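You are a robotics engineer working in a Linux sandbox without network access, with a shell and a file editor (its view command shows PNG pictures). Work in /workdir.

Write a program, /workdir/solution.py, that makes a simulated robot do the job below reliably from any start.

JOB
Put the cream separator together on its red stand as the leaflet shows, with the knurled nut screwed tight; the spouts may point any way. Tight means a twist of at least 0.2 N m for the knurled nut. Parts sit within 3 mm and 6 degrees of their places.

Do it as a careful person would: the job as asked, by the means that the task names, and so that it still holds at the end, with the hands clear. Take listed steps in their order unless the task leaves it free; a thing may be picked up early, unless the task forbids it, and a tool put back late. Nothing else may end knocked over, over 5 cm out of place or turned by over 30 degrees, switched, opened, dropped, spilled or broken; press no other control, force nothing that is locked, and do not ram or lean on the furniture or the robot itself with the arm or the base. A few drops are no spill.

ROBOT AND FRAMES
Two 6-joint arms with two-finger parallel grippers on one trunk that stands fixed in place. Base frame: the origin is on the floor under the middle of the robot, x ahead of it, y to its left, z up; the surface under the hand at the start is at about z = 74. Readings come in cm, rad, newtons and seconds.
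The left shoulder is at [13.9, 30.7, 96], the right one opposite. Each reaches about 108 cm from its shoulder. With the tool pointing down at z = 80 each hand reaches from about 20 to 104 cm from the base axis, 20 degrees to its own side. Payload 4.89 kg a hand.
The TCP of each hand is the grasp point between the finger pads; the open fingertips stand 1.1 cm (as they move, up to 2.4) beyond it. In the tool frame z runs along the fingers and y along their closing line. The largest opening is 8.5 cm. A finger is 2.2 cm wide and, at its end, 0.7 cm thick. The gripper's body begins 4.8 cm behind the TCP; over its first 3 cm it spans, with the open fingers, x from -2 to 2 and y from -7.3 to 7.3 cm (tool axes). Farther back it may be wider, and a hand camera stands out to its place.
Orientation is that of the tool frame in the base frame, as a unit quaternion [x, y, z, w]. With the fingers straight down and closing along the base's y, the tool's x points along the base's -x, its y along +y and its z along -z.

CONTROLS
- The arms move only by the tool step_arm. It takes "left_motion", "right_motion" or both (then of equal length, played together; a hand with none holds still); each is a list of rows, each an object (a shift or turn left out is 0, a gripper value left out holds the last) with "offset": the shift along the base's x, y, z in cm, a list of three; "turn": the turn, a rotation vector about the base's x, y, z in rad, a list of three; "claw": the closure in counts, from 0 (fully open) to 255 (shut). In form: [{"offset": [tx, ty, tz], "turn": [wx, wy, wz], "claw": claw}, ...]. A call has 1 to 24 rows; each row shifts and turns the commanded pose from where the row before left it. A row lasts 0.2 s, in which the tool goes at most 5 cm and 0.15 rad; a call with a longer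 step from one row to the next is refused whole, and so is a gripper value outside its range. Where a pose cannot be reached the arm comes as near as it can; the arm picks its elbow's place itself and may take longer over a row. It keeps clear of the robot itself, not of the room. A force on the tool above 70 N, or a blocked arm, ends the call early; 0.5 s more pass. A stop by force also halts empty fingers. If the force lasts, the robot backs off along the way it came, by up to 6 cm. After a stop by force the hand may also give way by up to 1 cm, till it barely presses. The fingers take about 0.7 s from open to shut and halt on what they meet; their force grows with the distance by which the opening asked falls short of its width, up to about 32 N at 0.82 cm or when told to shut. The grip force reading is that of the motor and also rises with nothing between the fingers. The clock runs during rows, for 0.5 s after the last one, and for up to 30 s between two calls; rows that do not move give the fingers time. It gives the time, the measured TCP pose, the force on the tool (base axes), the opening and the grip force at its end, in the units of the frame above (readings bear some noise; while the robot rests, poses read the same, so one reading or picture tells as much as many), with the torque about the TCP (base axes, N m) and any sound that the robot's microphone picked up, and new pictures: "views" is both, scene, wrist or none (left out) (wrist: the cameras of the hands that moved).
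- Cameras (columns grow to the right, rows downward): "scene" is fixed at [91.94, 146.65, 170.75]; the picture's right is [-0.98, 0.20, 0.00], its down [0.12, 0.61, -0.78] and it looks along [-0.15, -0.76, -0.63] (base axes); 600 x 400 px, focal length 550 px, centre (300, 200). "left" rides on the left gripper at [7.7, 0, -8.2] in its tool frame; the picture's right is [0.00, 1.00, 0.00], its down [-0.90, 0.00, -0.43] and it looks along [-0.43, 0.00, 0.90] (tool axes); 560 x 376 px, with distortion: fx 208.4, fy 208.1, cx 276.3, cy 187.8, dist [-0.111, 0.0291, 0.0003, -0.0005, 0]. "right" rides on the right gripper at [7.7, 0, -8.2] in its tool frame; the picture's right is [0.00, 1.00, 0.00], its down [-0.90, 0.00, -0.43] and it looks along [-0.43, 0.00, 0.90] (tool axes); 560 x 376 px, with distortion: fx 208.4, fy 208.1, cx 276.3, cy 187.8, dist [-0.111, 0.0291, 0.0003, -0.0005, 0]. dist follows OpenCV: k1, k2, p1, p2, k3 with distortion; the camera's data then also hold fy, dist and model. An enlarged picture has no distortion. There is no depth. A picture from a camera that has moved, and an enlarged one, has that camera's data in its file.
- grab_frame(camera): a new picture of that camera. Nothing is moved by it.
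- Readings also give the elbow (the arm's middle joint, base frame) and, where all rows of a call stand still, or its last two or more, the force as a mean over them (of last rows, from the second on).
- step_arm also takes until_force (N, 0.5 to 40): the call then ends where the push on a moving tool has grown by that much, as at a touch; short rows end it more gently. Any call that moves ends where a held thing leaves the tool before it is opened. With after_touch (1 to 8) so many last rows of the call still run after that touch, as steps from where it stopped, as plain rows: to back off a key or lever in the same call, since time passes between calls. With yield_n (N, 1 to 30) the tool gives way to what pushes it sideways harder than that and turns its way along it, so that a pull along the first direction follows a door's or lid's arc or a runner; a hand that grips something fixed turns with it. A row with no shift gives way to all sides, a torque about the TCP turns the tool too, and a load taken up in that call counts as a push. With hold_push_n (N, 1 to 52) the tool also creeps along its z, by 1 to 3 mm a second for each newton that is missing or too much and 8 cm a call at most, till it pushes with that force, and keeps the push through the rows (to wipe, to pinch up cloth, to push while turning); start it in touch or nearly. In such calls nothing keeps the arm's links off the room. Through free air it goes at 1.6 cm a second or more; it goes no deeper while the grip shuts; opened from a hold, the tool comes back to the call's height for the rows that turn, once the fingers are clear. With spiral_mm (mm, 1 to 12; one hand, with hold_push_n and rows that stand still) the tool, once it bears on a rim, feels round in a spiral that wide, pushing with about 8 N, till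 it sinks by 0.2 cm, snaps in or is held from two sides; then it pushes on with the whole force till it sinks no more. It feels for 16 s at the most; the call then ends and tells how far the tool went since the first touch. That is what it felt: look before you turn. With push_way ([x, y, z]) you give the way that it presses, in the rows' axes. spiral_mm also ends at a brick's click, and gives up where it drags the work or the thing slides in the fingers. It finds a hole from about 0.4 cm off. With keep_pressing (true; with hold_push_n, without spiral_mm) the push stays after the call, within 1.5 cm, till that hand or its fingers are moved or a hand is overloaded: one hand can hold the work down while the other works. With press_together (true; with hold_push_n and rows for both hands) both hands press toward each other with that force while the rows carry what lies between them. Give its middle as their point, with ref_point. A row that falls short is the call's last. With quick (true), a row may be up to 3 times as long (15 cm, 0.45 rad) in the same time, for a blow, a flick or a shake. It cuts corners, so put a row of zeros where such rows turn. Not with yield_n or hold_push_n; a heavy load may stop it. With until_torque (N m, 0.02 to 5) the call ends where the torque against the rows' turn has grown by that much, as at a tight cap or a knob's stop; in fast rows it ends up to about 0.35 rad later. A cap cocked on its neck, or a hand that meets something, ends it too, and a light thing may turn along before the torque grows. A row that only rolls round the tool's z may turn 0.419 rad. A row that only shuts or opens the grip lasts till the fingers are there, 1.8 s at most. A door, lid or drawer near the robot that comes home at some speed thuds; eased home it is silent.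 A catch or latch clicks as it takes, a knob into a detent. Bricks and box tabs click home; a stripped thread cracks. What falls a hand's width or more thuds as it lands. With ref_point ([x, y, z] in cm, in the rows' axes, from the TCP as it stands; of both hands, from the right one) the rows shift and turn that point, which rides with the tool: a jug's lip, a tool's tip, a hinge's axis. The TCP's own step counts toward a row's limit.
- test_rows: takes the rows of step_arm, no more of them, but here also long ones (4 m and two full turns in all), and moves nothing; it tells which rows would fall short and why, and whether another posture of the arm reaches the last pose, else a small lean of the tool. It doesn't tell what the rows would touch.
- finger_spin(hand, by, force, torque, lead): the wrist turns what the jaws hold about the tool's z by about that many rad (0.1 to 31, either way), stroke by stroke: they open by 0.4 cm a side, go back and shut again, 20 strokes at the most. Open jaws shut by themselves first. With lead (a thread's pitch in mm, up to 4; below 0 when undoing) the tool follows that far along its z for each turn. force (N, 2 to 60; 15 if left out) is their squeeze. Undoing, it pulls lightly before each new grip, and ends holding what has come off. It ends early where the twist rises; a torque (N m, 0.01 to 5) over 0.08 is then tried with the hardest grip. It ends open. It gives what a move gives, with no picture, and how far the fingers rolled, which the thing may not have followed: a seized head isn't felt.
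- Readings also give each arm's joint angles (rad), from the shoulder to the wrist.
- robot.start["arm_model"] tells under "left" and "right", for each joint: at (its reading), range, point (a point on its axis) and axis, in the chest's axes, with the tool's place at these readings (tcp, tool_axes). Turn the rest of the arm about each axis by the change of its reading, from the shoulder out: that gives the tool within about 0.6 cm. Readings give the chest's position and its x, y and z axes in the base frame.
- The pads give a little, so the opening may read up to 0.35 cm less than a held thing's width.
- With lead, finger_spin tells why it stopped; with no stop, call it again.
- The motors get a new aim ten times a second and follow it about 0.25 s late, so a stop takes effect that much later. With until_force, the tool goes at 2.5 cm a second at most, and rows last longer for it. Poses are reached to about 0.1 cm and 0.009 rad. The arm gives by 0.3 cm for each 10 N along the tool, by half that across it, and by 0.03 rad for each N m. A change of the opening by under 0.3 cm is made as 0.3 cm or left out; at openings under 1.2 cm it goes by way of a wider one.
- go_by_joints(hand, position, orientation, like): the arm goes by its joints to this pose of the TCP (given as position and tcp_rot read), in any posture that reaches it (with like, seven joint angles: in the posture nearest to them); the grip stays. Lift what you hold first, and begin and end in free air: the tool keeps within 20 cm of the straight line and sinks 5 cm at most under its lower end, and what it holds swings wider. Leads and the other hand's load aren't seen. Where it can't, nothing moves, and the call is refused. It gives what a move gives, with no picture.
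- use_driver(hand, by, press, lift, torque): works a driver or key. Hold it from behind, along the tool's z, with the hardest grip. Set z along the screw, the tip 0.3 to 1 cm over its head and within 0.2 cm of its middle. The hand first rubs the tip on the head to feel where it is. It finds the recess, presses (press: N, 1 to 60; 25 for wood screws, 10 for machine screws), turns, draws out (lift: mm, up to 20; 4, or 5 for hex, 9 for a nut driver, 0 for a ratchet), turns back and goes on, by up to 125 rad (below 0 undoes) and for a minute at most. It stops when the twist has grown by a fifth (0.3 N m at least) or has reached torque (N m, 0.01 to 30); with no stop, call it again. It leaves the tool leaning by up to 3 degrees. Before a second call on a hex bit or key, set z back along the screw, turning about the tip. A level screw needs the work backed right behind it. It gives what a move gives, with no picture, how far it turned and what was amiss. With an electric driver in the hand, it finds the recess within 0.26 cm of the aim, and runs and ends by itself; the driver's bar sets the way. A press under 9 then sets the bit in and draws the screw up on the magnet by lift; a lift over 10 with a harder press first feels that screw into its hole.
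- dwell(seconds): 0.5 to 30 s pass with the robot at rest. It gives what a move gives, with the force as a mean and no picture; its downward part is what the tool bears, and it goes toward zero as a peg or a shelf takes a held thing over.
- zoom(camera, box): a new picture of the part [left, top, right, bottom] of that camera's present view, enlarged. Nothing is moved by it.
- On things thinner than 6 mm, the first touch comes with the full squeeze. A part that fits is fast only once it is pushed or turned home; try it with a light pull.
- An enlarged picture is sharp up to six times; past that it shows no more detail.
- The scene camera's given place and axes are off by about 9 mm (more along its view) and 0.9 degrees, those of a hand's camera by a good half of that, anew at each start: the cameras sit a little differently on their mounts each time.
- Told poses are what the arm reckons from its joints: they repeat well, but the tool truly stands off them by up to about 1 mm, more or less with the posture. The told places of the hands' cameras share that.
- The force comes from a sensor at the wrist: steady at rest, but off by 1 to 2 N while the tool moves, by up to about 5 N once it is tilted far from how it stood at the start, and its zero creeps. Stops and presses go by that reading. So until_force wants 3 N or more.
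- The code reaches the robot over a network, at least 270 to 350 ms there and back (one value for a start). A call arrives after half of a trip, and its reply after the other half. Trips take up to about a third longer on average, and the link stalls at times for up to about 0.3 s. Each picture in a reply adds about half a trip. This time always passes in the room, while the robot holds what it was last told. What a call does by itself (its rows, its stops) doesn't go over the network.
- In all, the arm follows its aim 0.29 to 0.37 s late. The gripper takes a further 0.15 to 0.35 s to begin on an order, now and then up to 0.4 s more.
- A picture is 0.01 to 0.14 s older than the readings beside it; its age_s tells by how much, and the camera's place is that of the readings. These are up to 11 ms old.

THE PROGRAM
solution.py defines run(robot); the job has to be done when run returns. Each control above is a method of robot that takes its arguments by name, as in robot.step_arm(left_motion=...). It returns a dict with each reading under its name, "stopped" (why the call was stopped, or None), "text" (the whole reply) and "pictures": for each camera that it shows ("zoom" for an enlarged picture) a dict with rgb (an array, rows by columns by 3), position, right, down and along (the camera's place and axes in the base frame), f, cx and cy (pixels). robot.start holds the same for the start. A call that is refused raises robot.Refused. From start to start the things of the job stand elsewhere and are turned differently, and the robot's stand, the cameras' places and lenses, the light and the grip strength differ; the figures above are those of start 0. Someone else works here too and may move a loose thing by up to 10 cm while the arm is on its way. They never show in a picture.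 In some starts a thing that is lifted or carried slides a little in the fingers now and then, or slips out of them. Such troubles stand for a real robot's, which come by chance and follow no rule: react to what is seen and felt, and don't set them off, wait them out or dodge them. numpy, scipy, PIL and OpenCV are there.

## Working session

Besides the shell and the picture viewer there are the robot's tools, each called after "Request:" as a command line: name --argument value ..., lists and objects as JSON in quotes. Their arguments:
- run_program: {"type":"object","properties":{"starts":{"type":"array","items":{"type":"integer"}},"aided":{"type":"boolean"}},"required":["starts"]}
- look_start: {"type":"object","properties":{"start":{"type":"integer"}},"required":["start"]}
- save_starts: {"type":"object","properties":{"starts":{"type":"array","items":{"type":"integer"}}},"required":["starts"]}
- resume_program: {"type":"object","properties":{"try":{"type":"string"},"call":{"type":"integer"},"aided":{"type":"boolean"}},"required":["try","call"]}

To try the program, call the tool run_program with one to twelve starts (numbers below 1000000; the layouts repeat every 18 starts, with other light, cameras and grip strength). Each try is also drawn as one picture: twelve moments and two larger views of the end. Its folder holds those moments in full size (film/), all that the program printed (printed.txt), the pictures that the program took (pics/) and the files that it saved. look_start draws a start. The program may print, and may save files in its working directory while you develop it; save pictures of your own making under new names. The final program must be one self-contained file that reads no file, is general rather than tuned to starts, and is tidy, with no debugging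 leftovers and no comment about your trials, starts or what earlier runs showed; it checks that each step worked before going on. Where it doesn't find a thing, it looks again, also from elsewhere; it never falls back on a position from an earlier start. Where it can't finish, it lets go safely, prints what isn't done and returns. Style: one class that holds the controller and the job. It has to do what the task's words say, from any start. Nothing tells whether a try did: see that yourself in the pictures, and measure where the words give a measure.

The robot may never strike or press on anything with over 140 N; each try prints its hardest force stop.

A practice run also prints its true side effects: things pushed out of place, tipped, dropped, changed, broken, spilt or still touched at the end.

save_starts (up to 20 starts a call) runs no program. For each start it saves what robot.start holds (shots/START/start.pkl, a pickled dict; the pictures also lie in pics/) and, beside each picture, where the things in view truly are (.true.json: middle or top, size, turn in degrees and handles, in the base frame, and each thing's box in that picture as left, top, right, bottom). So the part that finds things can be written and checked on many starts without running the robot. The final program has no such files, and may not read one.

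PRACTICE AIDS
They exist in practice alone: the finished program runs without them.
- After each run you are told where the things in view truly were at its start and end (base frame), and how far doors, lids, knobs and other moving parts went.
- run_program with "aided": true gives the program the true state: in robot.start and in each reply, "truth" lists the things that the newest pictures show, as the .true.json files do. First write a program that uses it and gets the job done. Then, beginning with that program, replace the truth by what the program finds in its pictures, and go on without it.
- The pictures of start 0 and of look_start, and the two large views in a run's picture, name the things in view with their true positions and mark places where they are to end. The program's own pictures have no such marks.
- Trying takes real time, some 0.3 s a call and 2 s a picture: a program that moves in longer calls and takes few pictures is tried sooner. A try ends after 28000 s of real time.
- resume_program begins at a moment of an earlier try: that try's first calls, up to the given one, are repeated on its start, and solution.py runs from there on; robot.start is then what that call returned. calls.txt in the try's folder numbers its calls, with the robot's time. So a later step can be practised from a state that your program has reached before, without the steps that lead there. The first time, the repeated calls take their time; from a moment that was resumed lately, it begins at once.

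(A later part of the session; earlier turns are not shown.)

```bash
cd /workdir; cat src/b_vision.py
```

```text
    # ------------------------------------------------------------------ pictures

    def tool(self, hand=None):
        hand = hand or self.hand
        return frame(self.state[hand + '_position'],
                     Rotation.from_quat(self.state[hand + '_tcp_rot']).as_matrix())

    def gap(self, hand=None):
        return self.state[(hand or self.hand) + '_finger_gap']

    def view_of(self, picture, camera):
        """A picture with its camera's data and the boxes of the fingers that hide part of it."""
        boxes = []
        if camera != 'scene':
            half = self.gap(camera) / 2
            tip = fingertip(2 * half)
            for side in (1, -1):
                for x, inner, outer, back, end in ((1.25, half - .12, half + 1, 4, -.15),
                                                   (1.55, half - .12, half + 2.2, 7, 2.9),
                                                   (2.1, 0, half + 4, 11, 4.9)):
                    boxes.append((self.tool(camera), (-x, side * inner, tip - back), (x, side * outer, tip - end)))
        axes = np.array([picture['right'], picture['down'], picture['along']]).T
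        return SimpleNamespace(rgb=picture['rgb'], place=frame(picture['position'], axes), camera=camera,
                               focal=np.array([picture['f'], picture.get('fy', picture['f'])]),
                               centre=np.array([picture['cx'], picture['cy']]),
                               dist=picture.get('dist', (0, 0)), boxes=boxes, mask=1, fields={})

    def eye(self, view):
        """The frame of a view's camera, corrected for how the working hand's camera truly sits."""
        if view.camera != self.hand:
            return view.place
        return view.place @ frame(self.mount_error[:3], spin(self.mount_error[3:]))

    def project(self, view, points):
        eye = self.eye(view)
        local = (points - eye[:3, 3]) @ eye[:3, :3]
        flat = local[..., :2] / np.maximum(local[..., 2:], .01)
        square = np.minimum(np.square(flat).sum(-1, keepdims=True), 9)
        return view.centre + view.focal * flat * (1 + view.dist[0] * square + view.dist[1] * square ** 2)

    def zoom(self, box):
        reply = self.robot.zoom(camera=self.hand, box=[int(round(edge)) for edge in box])
        return self.view_of(reply['pictures']['zoom'], self.hand)

    def wide_view(self):
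        return self.view_of(self.robot.grab_frame(camera=self.hand)['pictures'][self.hand], self.hand)

    def close_view(self, kind, pose):
        """An enlarged picture of the place where a part is thought to be."""
        lens = self.view_of(self.robot.start['pictures'][self.hand], self.hand)
        start = frame(self.robot.start[self.hand + '_position'],
                      Rotation.from_quat(self.robot.start[self.hand + '_tcp_rot']).as_matrix())
        lens.place = self.tool() @ np.linalg.inv(start) @ lens.place
        angles = np.arange(12) * np.pi / 6
        points = np.vstack([circle(r + 1.5, z, angles) for r, z in PARTS[kind]['outline']])
        size = np.array(lens.rgb.shape[1::-1])
        pixels = np.clip(self.project(lens, carry(pose, points)), 0, size)
        half = size * max(np.max(np.ptp(pixels, axis=0) / size), 1 / 6) / 2
        middle = np.clip((pixels.min(0) + pixels.max(0)) / 2, half, size - half)
        return self.zoom([*(middle - half), *(middle + half)])

    @staticmethod
    def edge_field(rgb, blur):
        """Per pixel, the gradient's doubled direction and its energy, scaled so that faint edges have 1."""
        image = cv2.GaussianBlur(np.sqrt(rgb.astype(np.float32) + 8), (0, 0), blur)
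        dx, dy = (cv2.Sobel(image, -1, *order) * (.6 * blur) for order in ((1, 0), (0, 1)))
        xx, yy, xy = (cv2.transform(product, np.ones((1, 3))) for product in (dx * dx, dy * dy, dx * dy))
        return np.dstack([xx - yy, 2 * xy, xx + yy])

    def edges_at(self, view, pixels, normals, blur):
        """How well edges at these pixels agree with these normals (-1 to 1), and how strong they are."""
        if blur not in view.fields:
            view.fields[blur] = self.edge_field(view.rgb, blur) * view.mask
        spots = np.clip(pixels, -9, 9999).astype(np.float32)
        values = cv2.remap(view.fields[blur], spots, None, cv2.INTER_LINEAR)
        x, y = normals[..., 0], normals[..., 1]
        across = values[..., 0] * (x * x - y * y) + values[..., 1] * 2 * x * y
        return across / (values[..., 2] + 1), across + values[..., 2]

    @staticmethod
    def section(kind):
        """A part's section as a mask of 50 pixels per cm, a little shrunk."""
        mask = np.zeros((600, 600), np.uint8)
        cv2.fillPoly(mask, [np.int32(np.round(np.array(PARTS[kind]['outline']) * 50))], 1)
        return cv2.erode(mask, np.ones((5, 5), np.uint8)) > 0

    def in_sight(self, view, points, bodies=()):
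        """Which points lie in the picture, hidden by neither fingers, leaflet nor these (kind, frame)."""
        pixels = self.project(view, points)
        seen = ((pixels > 3) & (pixels < np.array(view.rgb.shape[1::-1]) - 4)).all(-1)
        eye = self.eye(view)[None, :3, 3]
        boxes = list(view.boxes)
        if self.leaflet is not None:
            sheet = self.leaflet @ frame([0, 0, 0], spin([-np.arctan2(*LEAFLET[1:]), 0, 0]))
            boxes.append((sheet, (-LEAFLET[0], 0, 0), (LEAFLET[0], 1, np.hypot(*LEAFLET[1:]))))
        for place, *corners in boxes:
            back = np.linalg.inv(place)
            origin = carry(back, eye)
            reach = (np.array(corners)[:, None] - origin) / (carry(back, points) - origin + 1e-9)
            enter, leave = reach.min(0).max(-1), reach.max(0).min(-1)
            seen &= (enter > leave) | (enter > 1) | (leave < 0)
        for kind, place in bodies:
            back = np.linalg.inv(place)
            local, origin = carry(back, points)[:, None], carry(back, eye)[0]
            levels = np.arange(.05, extent(kind)[1], .1)
            share = (levels - local[..., 2]) / (origin[2] - local[..., 2])
            radii = norm(local[..., :2] + share[..., None] * (origin[:2] - local[..., :2]))
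            solid = self.sections[kind][np.int32(levels * 50), np.int32(np.minimum(radii * 50, 599))]
            seen &= ~(solid & (share > 0)).any(1)
        return seen

    def normals(self, view, points, tangents):
        along = unit(self.project(view, points + .01 * tangents) - self.project(view, points))
        return along[..., ::-1] * (1, -1)

    def contour(self, kind, pose, view, others=()):
        """The points of a part's rims and side lines that a view sees (in its frame), and their normals."""
        part, points, tangents = PARTS[kind], [], []
        x, y, z = carry(np.linalg.inv(pose), self.eye(view)[None, :3, 3])[0]
        from_side = 'side_rims' in part and np.hypot(x, y) > 1.5 * abs(z - extent(kind)[1])
        for radius, height in part['side_rims' if from_side else 'rims']:
            angles = np.linspace(0, 2 * np.pi, int(40 * np.sqrt(radius)), endpoint=False)
            points.append(circle(radius, height, angles))
            tangents.append(circle(1, 0, angles + np.pi / 2))
        for (radius, low), (next_radius, high) in zip(part['outline'], part['outline'][1:]):
            if radius == next_radius < .8 * np.hypot(x, y) and high - low > 1:
                for side in (1, -1):
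                    angle = np.arctan2(y, x) + side * np.arccos(radius / np.hypot(x, y))
                    points.append(circle(radius, np.arange(low + .2, high - .1, .3), angle))
                    tangents.append(np.tile(UP, (len(points[-1]), 1)))
        if shows_knurl(kind, pose):
            points.append(circle(*KNURL[:2], np.arange(72) * np.pi / 36))
            tangents.append(np.tile(UP, (72, 1)))
        points, tangents = np.vstack(points), np.vstack(tangents)
        seen = self.in_sight(view, carry(pose, points), [(kind, pose), *others])
        return points[seen], self.normals(view, carry(pose, points[seen]), tangents[seen] @ pose[:3, :3].T)

    def match(self, kind, pose, view, width, others=()):
        """Contour points, the edge pixels found within this many pixels of them, and their normals."""
        points, normals = self.contour(kind, pose, view, others)
        if len(points) == 0:
            return points, normals, normals
        steps = np.arange(-width, width + .01, .25)
        line = self.project(view, carry(pose, points))[:, None] + normals[:, None] * steps[:, None]
        agreement, strength = self.edges_at(view, line, normals[:, None], 1.)
        peak = np.zeros(strength.shape, bool)
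        peak[:, 1:-1] = (strength[:, 1:-1] >= strength[:, :-2]) & (strength[:, 1:-1] > strength[:, 2:])
        worth = peak * (agreement > .3) * np.abs(strength) ** .25 * np.exp(-(steps / width) ** 2)
        found = worth.max(1) > 0
        return points[found], line[np.arange(len(line)), worth.argmax(1)][found], normals[found]

    def misfit(self, pose, views, matches):
        """Distances in pixels between contour and edges, softened for outliers and weighed as 25 readings."""
        misses = np.concatenate([((self.project(view, carry(pose, points)) - pixels) * normals).sum(-1)
                                 for view, (points, pixels, normals) in zip(views, matches)]) / .6
        return np.sign(misses) * np.sqrt(np.log1p(misses ** 2) * 25 * len(views) / max(len(misses), 50))

    def agreement(self, kind, poses, views, blur, thin, others=()):
        """From -1 to 1, how well a part's contour lies on edges, for frames near the first one."""
        total, count = np.zeros(len(poses)), 0
        for view in views:
            points, normals = (array[::thin] for array in self.contour(kind, poses[0], view, others))
            if len(points):
                total += self.edges_at(view, self.project(view, carry(poses, points)), normals, blur)[0].sum(1)
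                count += len(points)
        return total / max(count, 60 / thin)

    def fit(self, kind, pose, views, spread, axes=None, others=(), tries=2500):
        """The frame that lays a part's contour on the edges in these views, and how well (0 to 1).

        spread gives the likely shifts and turns from pose, along and about the given axes.
        """
        spread = np.array(spread) + 1e-4
        axes = frame(middle_of(kind, pose)) if axes is None else axes
        inner = np.linalg.inv(axes) @ pose

        def moved(change):
            change = change * spread
            return axes @ frame(change[..., :3], spin(change[..., 3:])) @ inner

        best = np.zeros((1, 6))
        for scale, blur, count in ((1, 3., tries), (.3, 2., tries // 2), (.1, 1., tries // 3)):
            noise = self.random.normal(size=(count, 6)) * self.random.choice([.4, 1, 1.6], (count, 1))
            changes = np.vstack([best, best[self.random.integers(len(best), size=count)] + scale * noise])
            worth = self.agreement(kind, moved(changes), views, blur, 2, others) - .015 * norm(changes)
            best = changes[np.argsort(-worth)[:10]]
        change = best[0]
        for width in (4, 2.5, 2):
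            matches = [self.match(kind, moved(change), view, width, others) for view in views]
            change = least_squares(lambda x: np.r_[self.misfit(moved(x), views, matches), x], change,
                                   max_nfev=12).x
        return moved(change), self.agreement(kind, moved(change[None]), views, 1., 1, others)[0]

    # ------------------------------------------------------------------ finding things

    def from_above(self, view, middle, step, cells):
        """A view redrawn on a level square round a point, rows along y, and where it is valid."""
        def grid(count):
            line = (np.arange(count) + .5 - count / 2) * step * cells / count
            return middle + np.stack(np.broadcast_arrays(line[None], line[:, None], 0), -1)
        coarse = grid(cells // 4)
        pixels = np.clip(self.project(view, coarse), -99, 9999).astype(np.float32)
        image = cv2.remap(view.rgb, cv2.resize(pixels, (cells, cells)), None, cv2.INTER_CUBIC)
        valid = np.uint8(self.in_sight(view, coarse.reshape(-1, 3)).reshape(coarse.shape[:2]))
        valid = cv2.erode(valid, np.ones((3, 3), np.uint8), borderValue=0)
        return image, cv2.resize(np.float32(valid), (cells, cells))

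    def spot_stand(self, views):
        """Where the views show a red disc of the stand's size and height, and how clearly."""
        middle, step, cells = np.array([70, 0, self.table + 7.5]), .5, 320
        distance = np.hypot(*np.mgrid[-22:23, -22:23]) * step
        disc, ring = distance < 5.6, (distance > 8) & (distance < 11)
        total = 0
        for view in views:
            image, valid = self.from_above(view, middle, step, cells)
            red, green, blue = np.moveaxis(np.float32(image), -1, 0)
            mask = valid * ((red + 4 > 2.1 * (green + 4)) & (red > 1.5 * blue) & (red > 40))
            total = total + cv2.filter2D(mask, -1, disc / disc.sum() - .5 * ring / ring.sum())
        cell = np.array(np.unravel_index(total.argmax(), total.shape))[::-1]
        return np.r_[middle[:2] + (cell + .5 - cells / 2) * step, self.table], total.max()

    def calibrate(self, views, foot):
        """Fits the hand camera's seat and the stand's place together to several views of the stand.

        Tells how well the worst of the views that it used agrees with the result.
        """
        stand, self.mount_error = self.stack[0], np.zeros(6)
        fits = [self.fit('stand', frame(foot), [view], (1, 1, 1, 0, 0, 0), tries=9000) for view in views]
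        good = [(view, pose) for view, (pose, quality) in zip(views, fits) if quality > .55]
        if len(good) < 4:
            return 0
        views = [view for view, _ in good]
        guess = np.r_[np.zeros(6), foot[:2], TABLE]
        spread = np.r_[.4, .4, .7, .01, .01, .01, 9, 9, .05]
        change = np.zeros(9)

        def apply(x):
            values = guess + x * spread
            self.mount_error, stand.pose, self.table = values[:6], frame(values[6:]), values[8]

        def residuals(x):
            apply(x)
            return np.r_[self.misfit(stand.pose, views, matches), x]

        centres = [self.project(view, carry(pose, circle(5, 8.8, np.arange(4) * np.pi / 2))) for view, pose in good]

        def rough(x):
            apply(x)
            marks = carry(stand.pose, circle(5, 8.8, np.arange(4) * np.pi / 2))
            return np.r_[np.ravel([self.project(view, marks) - pixels for view, pixels in zip(views, centres)]), x]

        change = least_squares(rough, change, loss='soft_l1').x
        for width in (4, 2.5, 2):
            apply(change)
            matches = [self.match('stand', stand.pose, view, width) for view in views]
            change = least_squares(residuals, change, max_nfev=20).x
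        apply(change)
        return min(self.agreement('stand', stand.pose[None], [view], 1., 1)[0] for view in views)

    def find_leaflet(self, views):
        """Finds the leaflet by its four edges. Its frame lies in the middle of its lower edge, y backward."""
        half, back, high = LEAFLET
        corners = np.array([(-half, 0, .4), (half, 0, .4), (half, back, high), (-half, back, high), (-half, 0, .4)])
        shares = (np.arange(14)[:, None, None] + .5) / 14
        points = (corners[:-1] + shares * np.diff(corners, axis=0)).reshape(-1, 3)
        tangents = np.tile(unit(np.diff(corners, axis=0)), (14, 1))

        def frames(guesses):
            return self.stack[0].pose @ turned(guesses[:, 0]) @ frame(np.c_[guesses[:, 1:], np.zeros(len(guesses))])

        guesses = combinations(np.arange(0, 2 * np.pi, .07), np.arange(-12, 13, 3.), np.arange(8, 21, 1.5))
        for blur, scale, keep in ((3., 1, 60), (3., .5, 30), (2., .25, 10), (2., .12, 5), (1., .06, 5), (1., 0, 1)):
            places = frames(guesses)
            spots, ways = carry(places, points), tangents @ np.swapaxes(places[:, :3, :3], 1, 2)
            worth = sum(self.edges_at(view, self.project(view, spots), self.normals(view, spots, ways),
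                                      blur)[0].mean(1) for view in views)
            best = np.repeat(guesses[np.argsort(-worth)[:keep]], 1500 // keep, 0)
            guesses = best + scale * self.random.normal(size=best.shape) * (.04, 2, 1)
        self.leaflet = frames(guesses[:1])[0]
        return worth.max()

    def candidates(self, views, wanted):
        """Likely (score, kind, foot) for each wanted (kind, rest height), by voting for circles."""
        step, cells = .16, 800
        middle = np.r_[self.stack[0].pose[:2, 3], self.table + 3]
        waves = np.fft.fftfreq(cells)[None] + 1j * np.fft.fftfreq(cells)[:, None]
        rings = np.int32(np.abs(waves[:, :cells // 2 + 1]) * 4000 + .5)
        votes = {want: np.zeros((cells, cells), np.float32) for want in wanted}
        weights = {want: np.full((cells, cells), .6, np.float32) for want in wanted}
        for view in views:
            image, valid = self.from_above(view, middle, step, cells)
            field = self.edge_field(image, 1.)
            field = field[..., :2] / (field[..., 2:] + 1) * valid[..., None]
            twist = np.exp(2j * np.angle(waves[:, :cells // 2 + 1]))
            spectrum = np.fft.rfft2(field[..., 0]) * twist.real + np.fft.rfft2(field[..., 1]) * twist.imag
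            eye = self.eye(view)[:3, 3] - middle
            nadir = eye[:2] / step + cells / 2 - .5
            for kind, rest in wanted:
                rims = [rim for rim in PARTS[kind]['rims'] if rim[1] > 0] + PARTS[kind].get('cues', [])
                for radius, height in rims:
                    scale = eye[2] / (eye[2] - (rest + height - 3))
                    size = radius * scale / step
                    kernel = -jv(2, np.arange(3000) / 4000 * 2 * np.pi * size)
                    vote = np.float32(np.fft.irfft2(spectrum * kernel[rings]))
                    cover = cv2.blur(valid, (int(2 * size) | 1,) * 2)
                    share = np.sqrt(radius) / np.sqrt([r for r, _ in rims]).sum()
                    shift = np.c_[np.eye(2) / scale, nadir * (1 - 1 / scale)]
                    votes[kind, rest] += share * cv2.warpAffine(vote, shift, (cells, cells))
                    weights[kind, rest] += share * cv2.warpAffine(cover, shift, (cells, cells))
        found = []
        for kind, rest in wanted:
            worth = np.float32(votes[kind, rest] / weights[kind, rest])
            for _ in range(ORDER.count(kind) + 4):
                _, score, _, cell = cv2.minMaxLoc(worth)
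                cv2.circle(worth, cell, 12, 0, -1)
                place = middle[:2] + (np.array(cell) + .5 - cells / 2) * step
                found.append((score, kind, np.r_[place, self.table + rest]))
        return sorted(found, key=lambda entry: -entry[0])

    def colours(self, view, points, bodies=()):
        """The logarithmic colours, as in TINTS, at points of a view; not a number where it can't see."""
        pixels = np.float32(np.clip(self.project(view, points), -9, 9999))
        red, green, blue = np.log(cv2.remap(view.rgb, pixels[None], None, cv2.INTER_LINEAR)[0] + 8.).T
        return np.where(self.in_sight(view, points, bodies)[:, None], np.c_[red - green, blue - green, green], np.nan)

    def tint_match(self, kind, pose, views):
        """From 0 to 1, how well the colour at a place suits a kind of part."""
        radius, height, tint = KNURL if shows_knurl(kind, pose) else TINTS[kind]
        angles = np.arange(24) * np.pi / 12
        around = np.r_[middle_of(kind, pose)[:2], self.table] + circle(extent(kind)[0] + 2, 0, angles)
        found = []
        for view in views:
            own = self.colours(view, carry(pose, circle(radius, height, angles)), [(kind, pose)] * (radius > 1))
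            ground = self.colours(view, around, [(kind, pose)])
            if min(np.isfinite(own).sum(), np.isfinite(ground).sum()) > 15:
                found.append(np.nanmedian(own, 0) - np.nanmedian(ground, 0))
        if not found:
            return .5
        miss = (np.mean(found, 0) - tint) / (.2, .33, .65)
        if tint is STEEL and miss[2] > 0:     # steel may glare
            miss[2] /= 2
        return np.exp(-.5 * np.square(miss).sum())

    def with_heading(self, kind, pose, views):
        """The part's frame with its x along a spout's pipe, or along the rails that bear the ring."""
        if 'pipe' in PARTS[kind]:
            height, length = PARTS[kind]['pipe']
            angles = np.arange(180) * np.pi / 90
            points = carry(pose, circle(np.linspace(6.5, length - .5, 6), height, angles[:, None]))
            ways = circle(1, 0, angles[:, None]) @ pose[:3, :3].T
            colour, edges = np.full(180, .05), np.full(180, .3)
            for view in views:
                hue = self.colours(view, points.reshape(-1, 3), [(kind, pose)])[:, :2] @ TINTS[kind][2][:2]
                hue = hue.reshape(180, -1)
                colour += np.nansum(np.clip(hue - np.fmax(np.roll(hue, 7, 0), np.roll(hue, -7, 0)), -.1, .3), 1)
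                aside = .55 * unit(np.cross(ways, points - self.eye(view)[:3, 3]))
                sides = [self.edges_at(view, self.project(view, side), self.normals(view, side, ways), 1.)[0]
                         for side in (points + aside, points - aside)]
                edges += (np.minimum(*sides) * np.isfinite(hue)).sum(1)
            worth = gaussian_filter1d(np.maximum(colour, 0) * np.maximum(edges, 0), 1, mode='wrap')
            return pose @ turned(angles[np.argmax(worth + .2 * (angles == 0))])
        if kind == 'rubber ring' and self.at_rest(kind, pose):
            inside = np.hypot(*np.mgrid[:64, :64] - 31.5) < 28
            total = np.zeros(2)
            for view in views:
                image, valid = self.from_above(view, pose[:3, 3], .1, 64)
                field = self.edge_field(image, 1.5)
                total += (field[..., :2] / (field[..., 2:] + 3) * valid[..., None])[inside].sum(0)
            return frame(pose[:3, 3]) @ turned(np.arctan2(total[1], total[0]) / 2 + np.pi / 2)
        return pose

    def crowded(self, kind, foot):
        """Whether a part here would overlap the leaflet or a thing that is known."""
        along, behind, _ = carry(np.linalg.inv(self.leaflet), foot[None])[0]
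        return (abs(along) < LEAFLET[0] and 0 < behind < 25) or any(
            norm(thing.pose[:2, 3] - foot[:2]) < .85 * (extent(kind)[0] + extent(thing.kind)[0])
            for thing in self.stack[:1] + self.waiting)

    def missing(self):
        """The kinds of the parts that are neither fitted nor known to be waiting somewhere."""
        kinds = ORDER[len(self.stack) - 1:]
        for thing in self.waiting:
            kinds.remove(thing.kind)
        return kinds

    def without_known(self, view, counting=1):
        """A view in which the edges of the things that are known don't count."""
        mask = np.ones(view.rgb.shape[:2] + (1,), np.float32) * counting
        for thing in self.stack + self.waiting:
            points = carry(thing.pose, np.vstack([circle(r, z, TURNS) for r, z in PARTS[thing.kind]['outline']]))
            if self.in_sight(view, points).any():
                corners = cv2.convexHull(np.int32(np.clip(self.project(view, points), -999, 999)))
                cv2.fillConvexPoly(mask, corners, 0)
                cv2.polylines(mask, [corners], True, 0, 5)
        return SimpleNamespace(**{**vars(view), 'mask': mask, 'fields': {}})

    def only_new(self, view, old):
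        """A view in which the edges that an older one from the same place has too don't count."""
        marks = carry(self.eye(view), combinations((-20, 0, 20), (-15, 0, 15), [42]))
        warp = cv2.findHomography(self.project(old, marks), self.project(view, marks))[0]
        older = cv2.warpPerspective(old.rgb, warp, view.rgb.shape[1::-1], borderMode=cv2.BORDER_REPLICATE)
        now, then = (self.edge_field(rgb, 1.5)[..., 2] for rgb in (view.rgb, older))
        return self.without_known(view, (now > 3 * cv2.dilate(then, None) + .3)[..., None])

    def likeness(self, kind, pose, quality, views):
        """From 0 to 1, how well a fit's edges and colour together suit a kind of part."""
        return quality * (.3 + .7 * self.tint_match(kind, pose, views))

    def best_views(self, views, point, bodies=()):
        """Of the views that see a point, the three from most nearly above it."""
        return sorted((view for view in views if self.in_sight(view, point[None], bodies)[0]),
                      key=lambda view: norm(self.eye(view)[:2, 3] - point[:2]) / view.focal[0])[:3]

    def recognise(self, views, fallen=False):
        """Adds the missing parts that these views show upright to the waiting ones."""
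        wanted = [(kind, PARTS[kind]['rest']) for kind in dict.fromkeys(self.missing())]
        wanted += [(kind, 0) for kind, rest in wanted if fallen and rest and kind != 'tap plug']
        views, scored = [self.without_known(view) for view in views], []
        for vote, kind, foot in self.candidates(views, wanted):
            near = self.best_views(views, foot + UP * extent(kind)[1])
            known_empty = any(norm(foot[:2] - place[:2]) < 1.5 for place in self.empty_places)
            if vote > .2 and near and not known_empty and not self.crowded(kind, foot):
                pose, quality = self.fit(kind, frame(foot), near, (.15, .15, 0, 0, 0, 0), tries=30)
                scored.append((self.likeness(kind, pose, quality, near), kind, pose, near))
        for score, kind, pose, near in sorted(scored, key=lambda entry: -entry[0]):
            if score > .4 and kind in self.missing() and not self.crowded(kind, pose[:3, 3]):
                self.waiting.append(SimpleNamespace(kind=kind, pose=self.with_heading(kind, pose, near)))

    def fit_fallen(self, kind, around, reach, views):
        """The best frame for a part within reach of a point, however it lies, and how well it fits."""
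        steps = np.arange(-reach, reach + .1, .4)
        spots = np.array(sorted(itertools.product(steps, steps, [0]), key=lambda spot: np.hypot(*spot[:2])))
        spots = spots[norm(spots) < reach + .1] + (*around[:2], self.table)
        guesses = []
        for tilt in np.radians([0, *PARTS[kind].get('lies', (10, 20, 30))]):
            count = 1 + int(np.sin(tilt) * 9 * max(extent(kind)))
            for heading, lift in itertools.product(np.arange(count) * 2 * np.pi / count, (0, 1)):
                poses = frame(spots + lift * UP) @ laid(kind, spin(heading * UP) @ spin([0, tilt, 0]))
                worth = self.agreement(kind, poses, views, 2., 4)
                guesses.append((worth.max(), poses[worth.argmax()]))
        guesses.sort(key=lambda guess: -guess[0])
        fits = [self.fit(kind, pose, views, (.3, .3, 0, 0, 0, .05), tries=300) for _, pose in guesses[:15]]
        fits.sort(key=lambda fit: -self.likeness(kind, *fit, views))
        for pose, _ in fits[:6]:
            pose, quality = self.fit(kind, pose, views, (.3, .3, .4, .1, .1, .05), tries=1500)
            if lowest(kind, pose) > self.table - .25:
                fits.append((pose, quality - .04))
        return max(fits, key=lambda fit: self.likeness(kind, *fit, views))

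    def suspects(self, kind, views):
        """The places where the edges that count in these views are most like those of a fallen part."""
        middle, step, cells = np.r_[self.stack[0].pose[:2, 3], self.table + 1.5], .5, 280
        total, cover = 0, 1
        for view in views:
            image, valid = self.from_above(SimpleNamespace(**{**vars(view), 'rgb': view.mask}), middle, step, cells)
            total, cover = total + image * valid, cover + valid
        density, found = cv2.GaussianBlur(total / cover, (0, 0), .3 * max(extent(kind)) / step + 1), []
        for _ in range(14):
            cell = cv2.minMaxLoc(density)[3]
            cv2.circle(density, cell, int(5 / step), 0, -1)
            point = middle + np.r_[np.array(cell) + .5 - cells / 2, 0] * step
            near = self.best_views(views, point, self.bodies())
            pose, quality = self.fit_fallen(kind, point, 4, near) if near else (frame(point), 0)
            place = middle_of(kind, pose)
            doubts = sum(norm(place[:2] - other[:2]) < 2 for other in self.empty_places)
            found.append((self.likeness(kind, pose, quality, near) * .8 ** doubts, place))
        places = []
        for _, place in sorted(found, key=lambda entry: -entry[0]):
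            if all(norm(place - other) > 3 for other in places):
                places.append(place)
        return places[:4]
```

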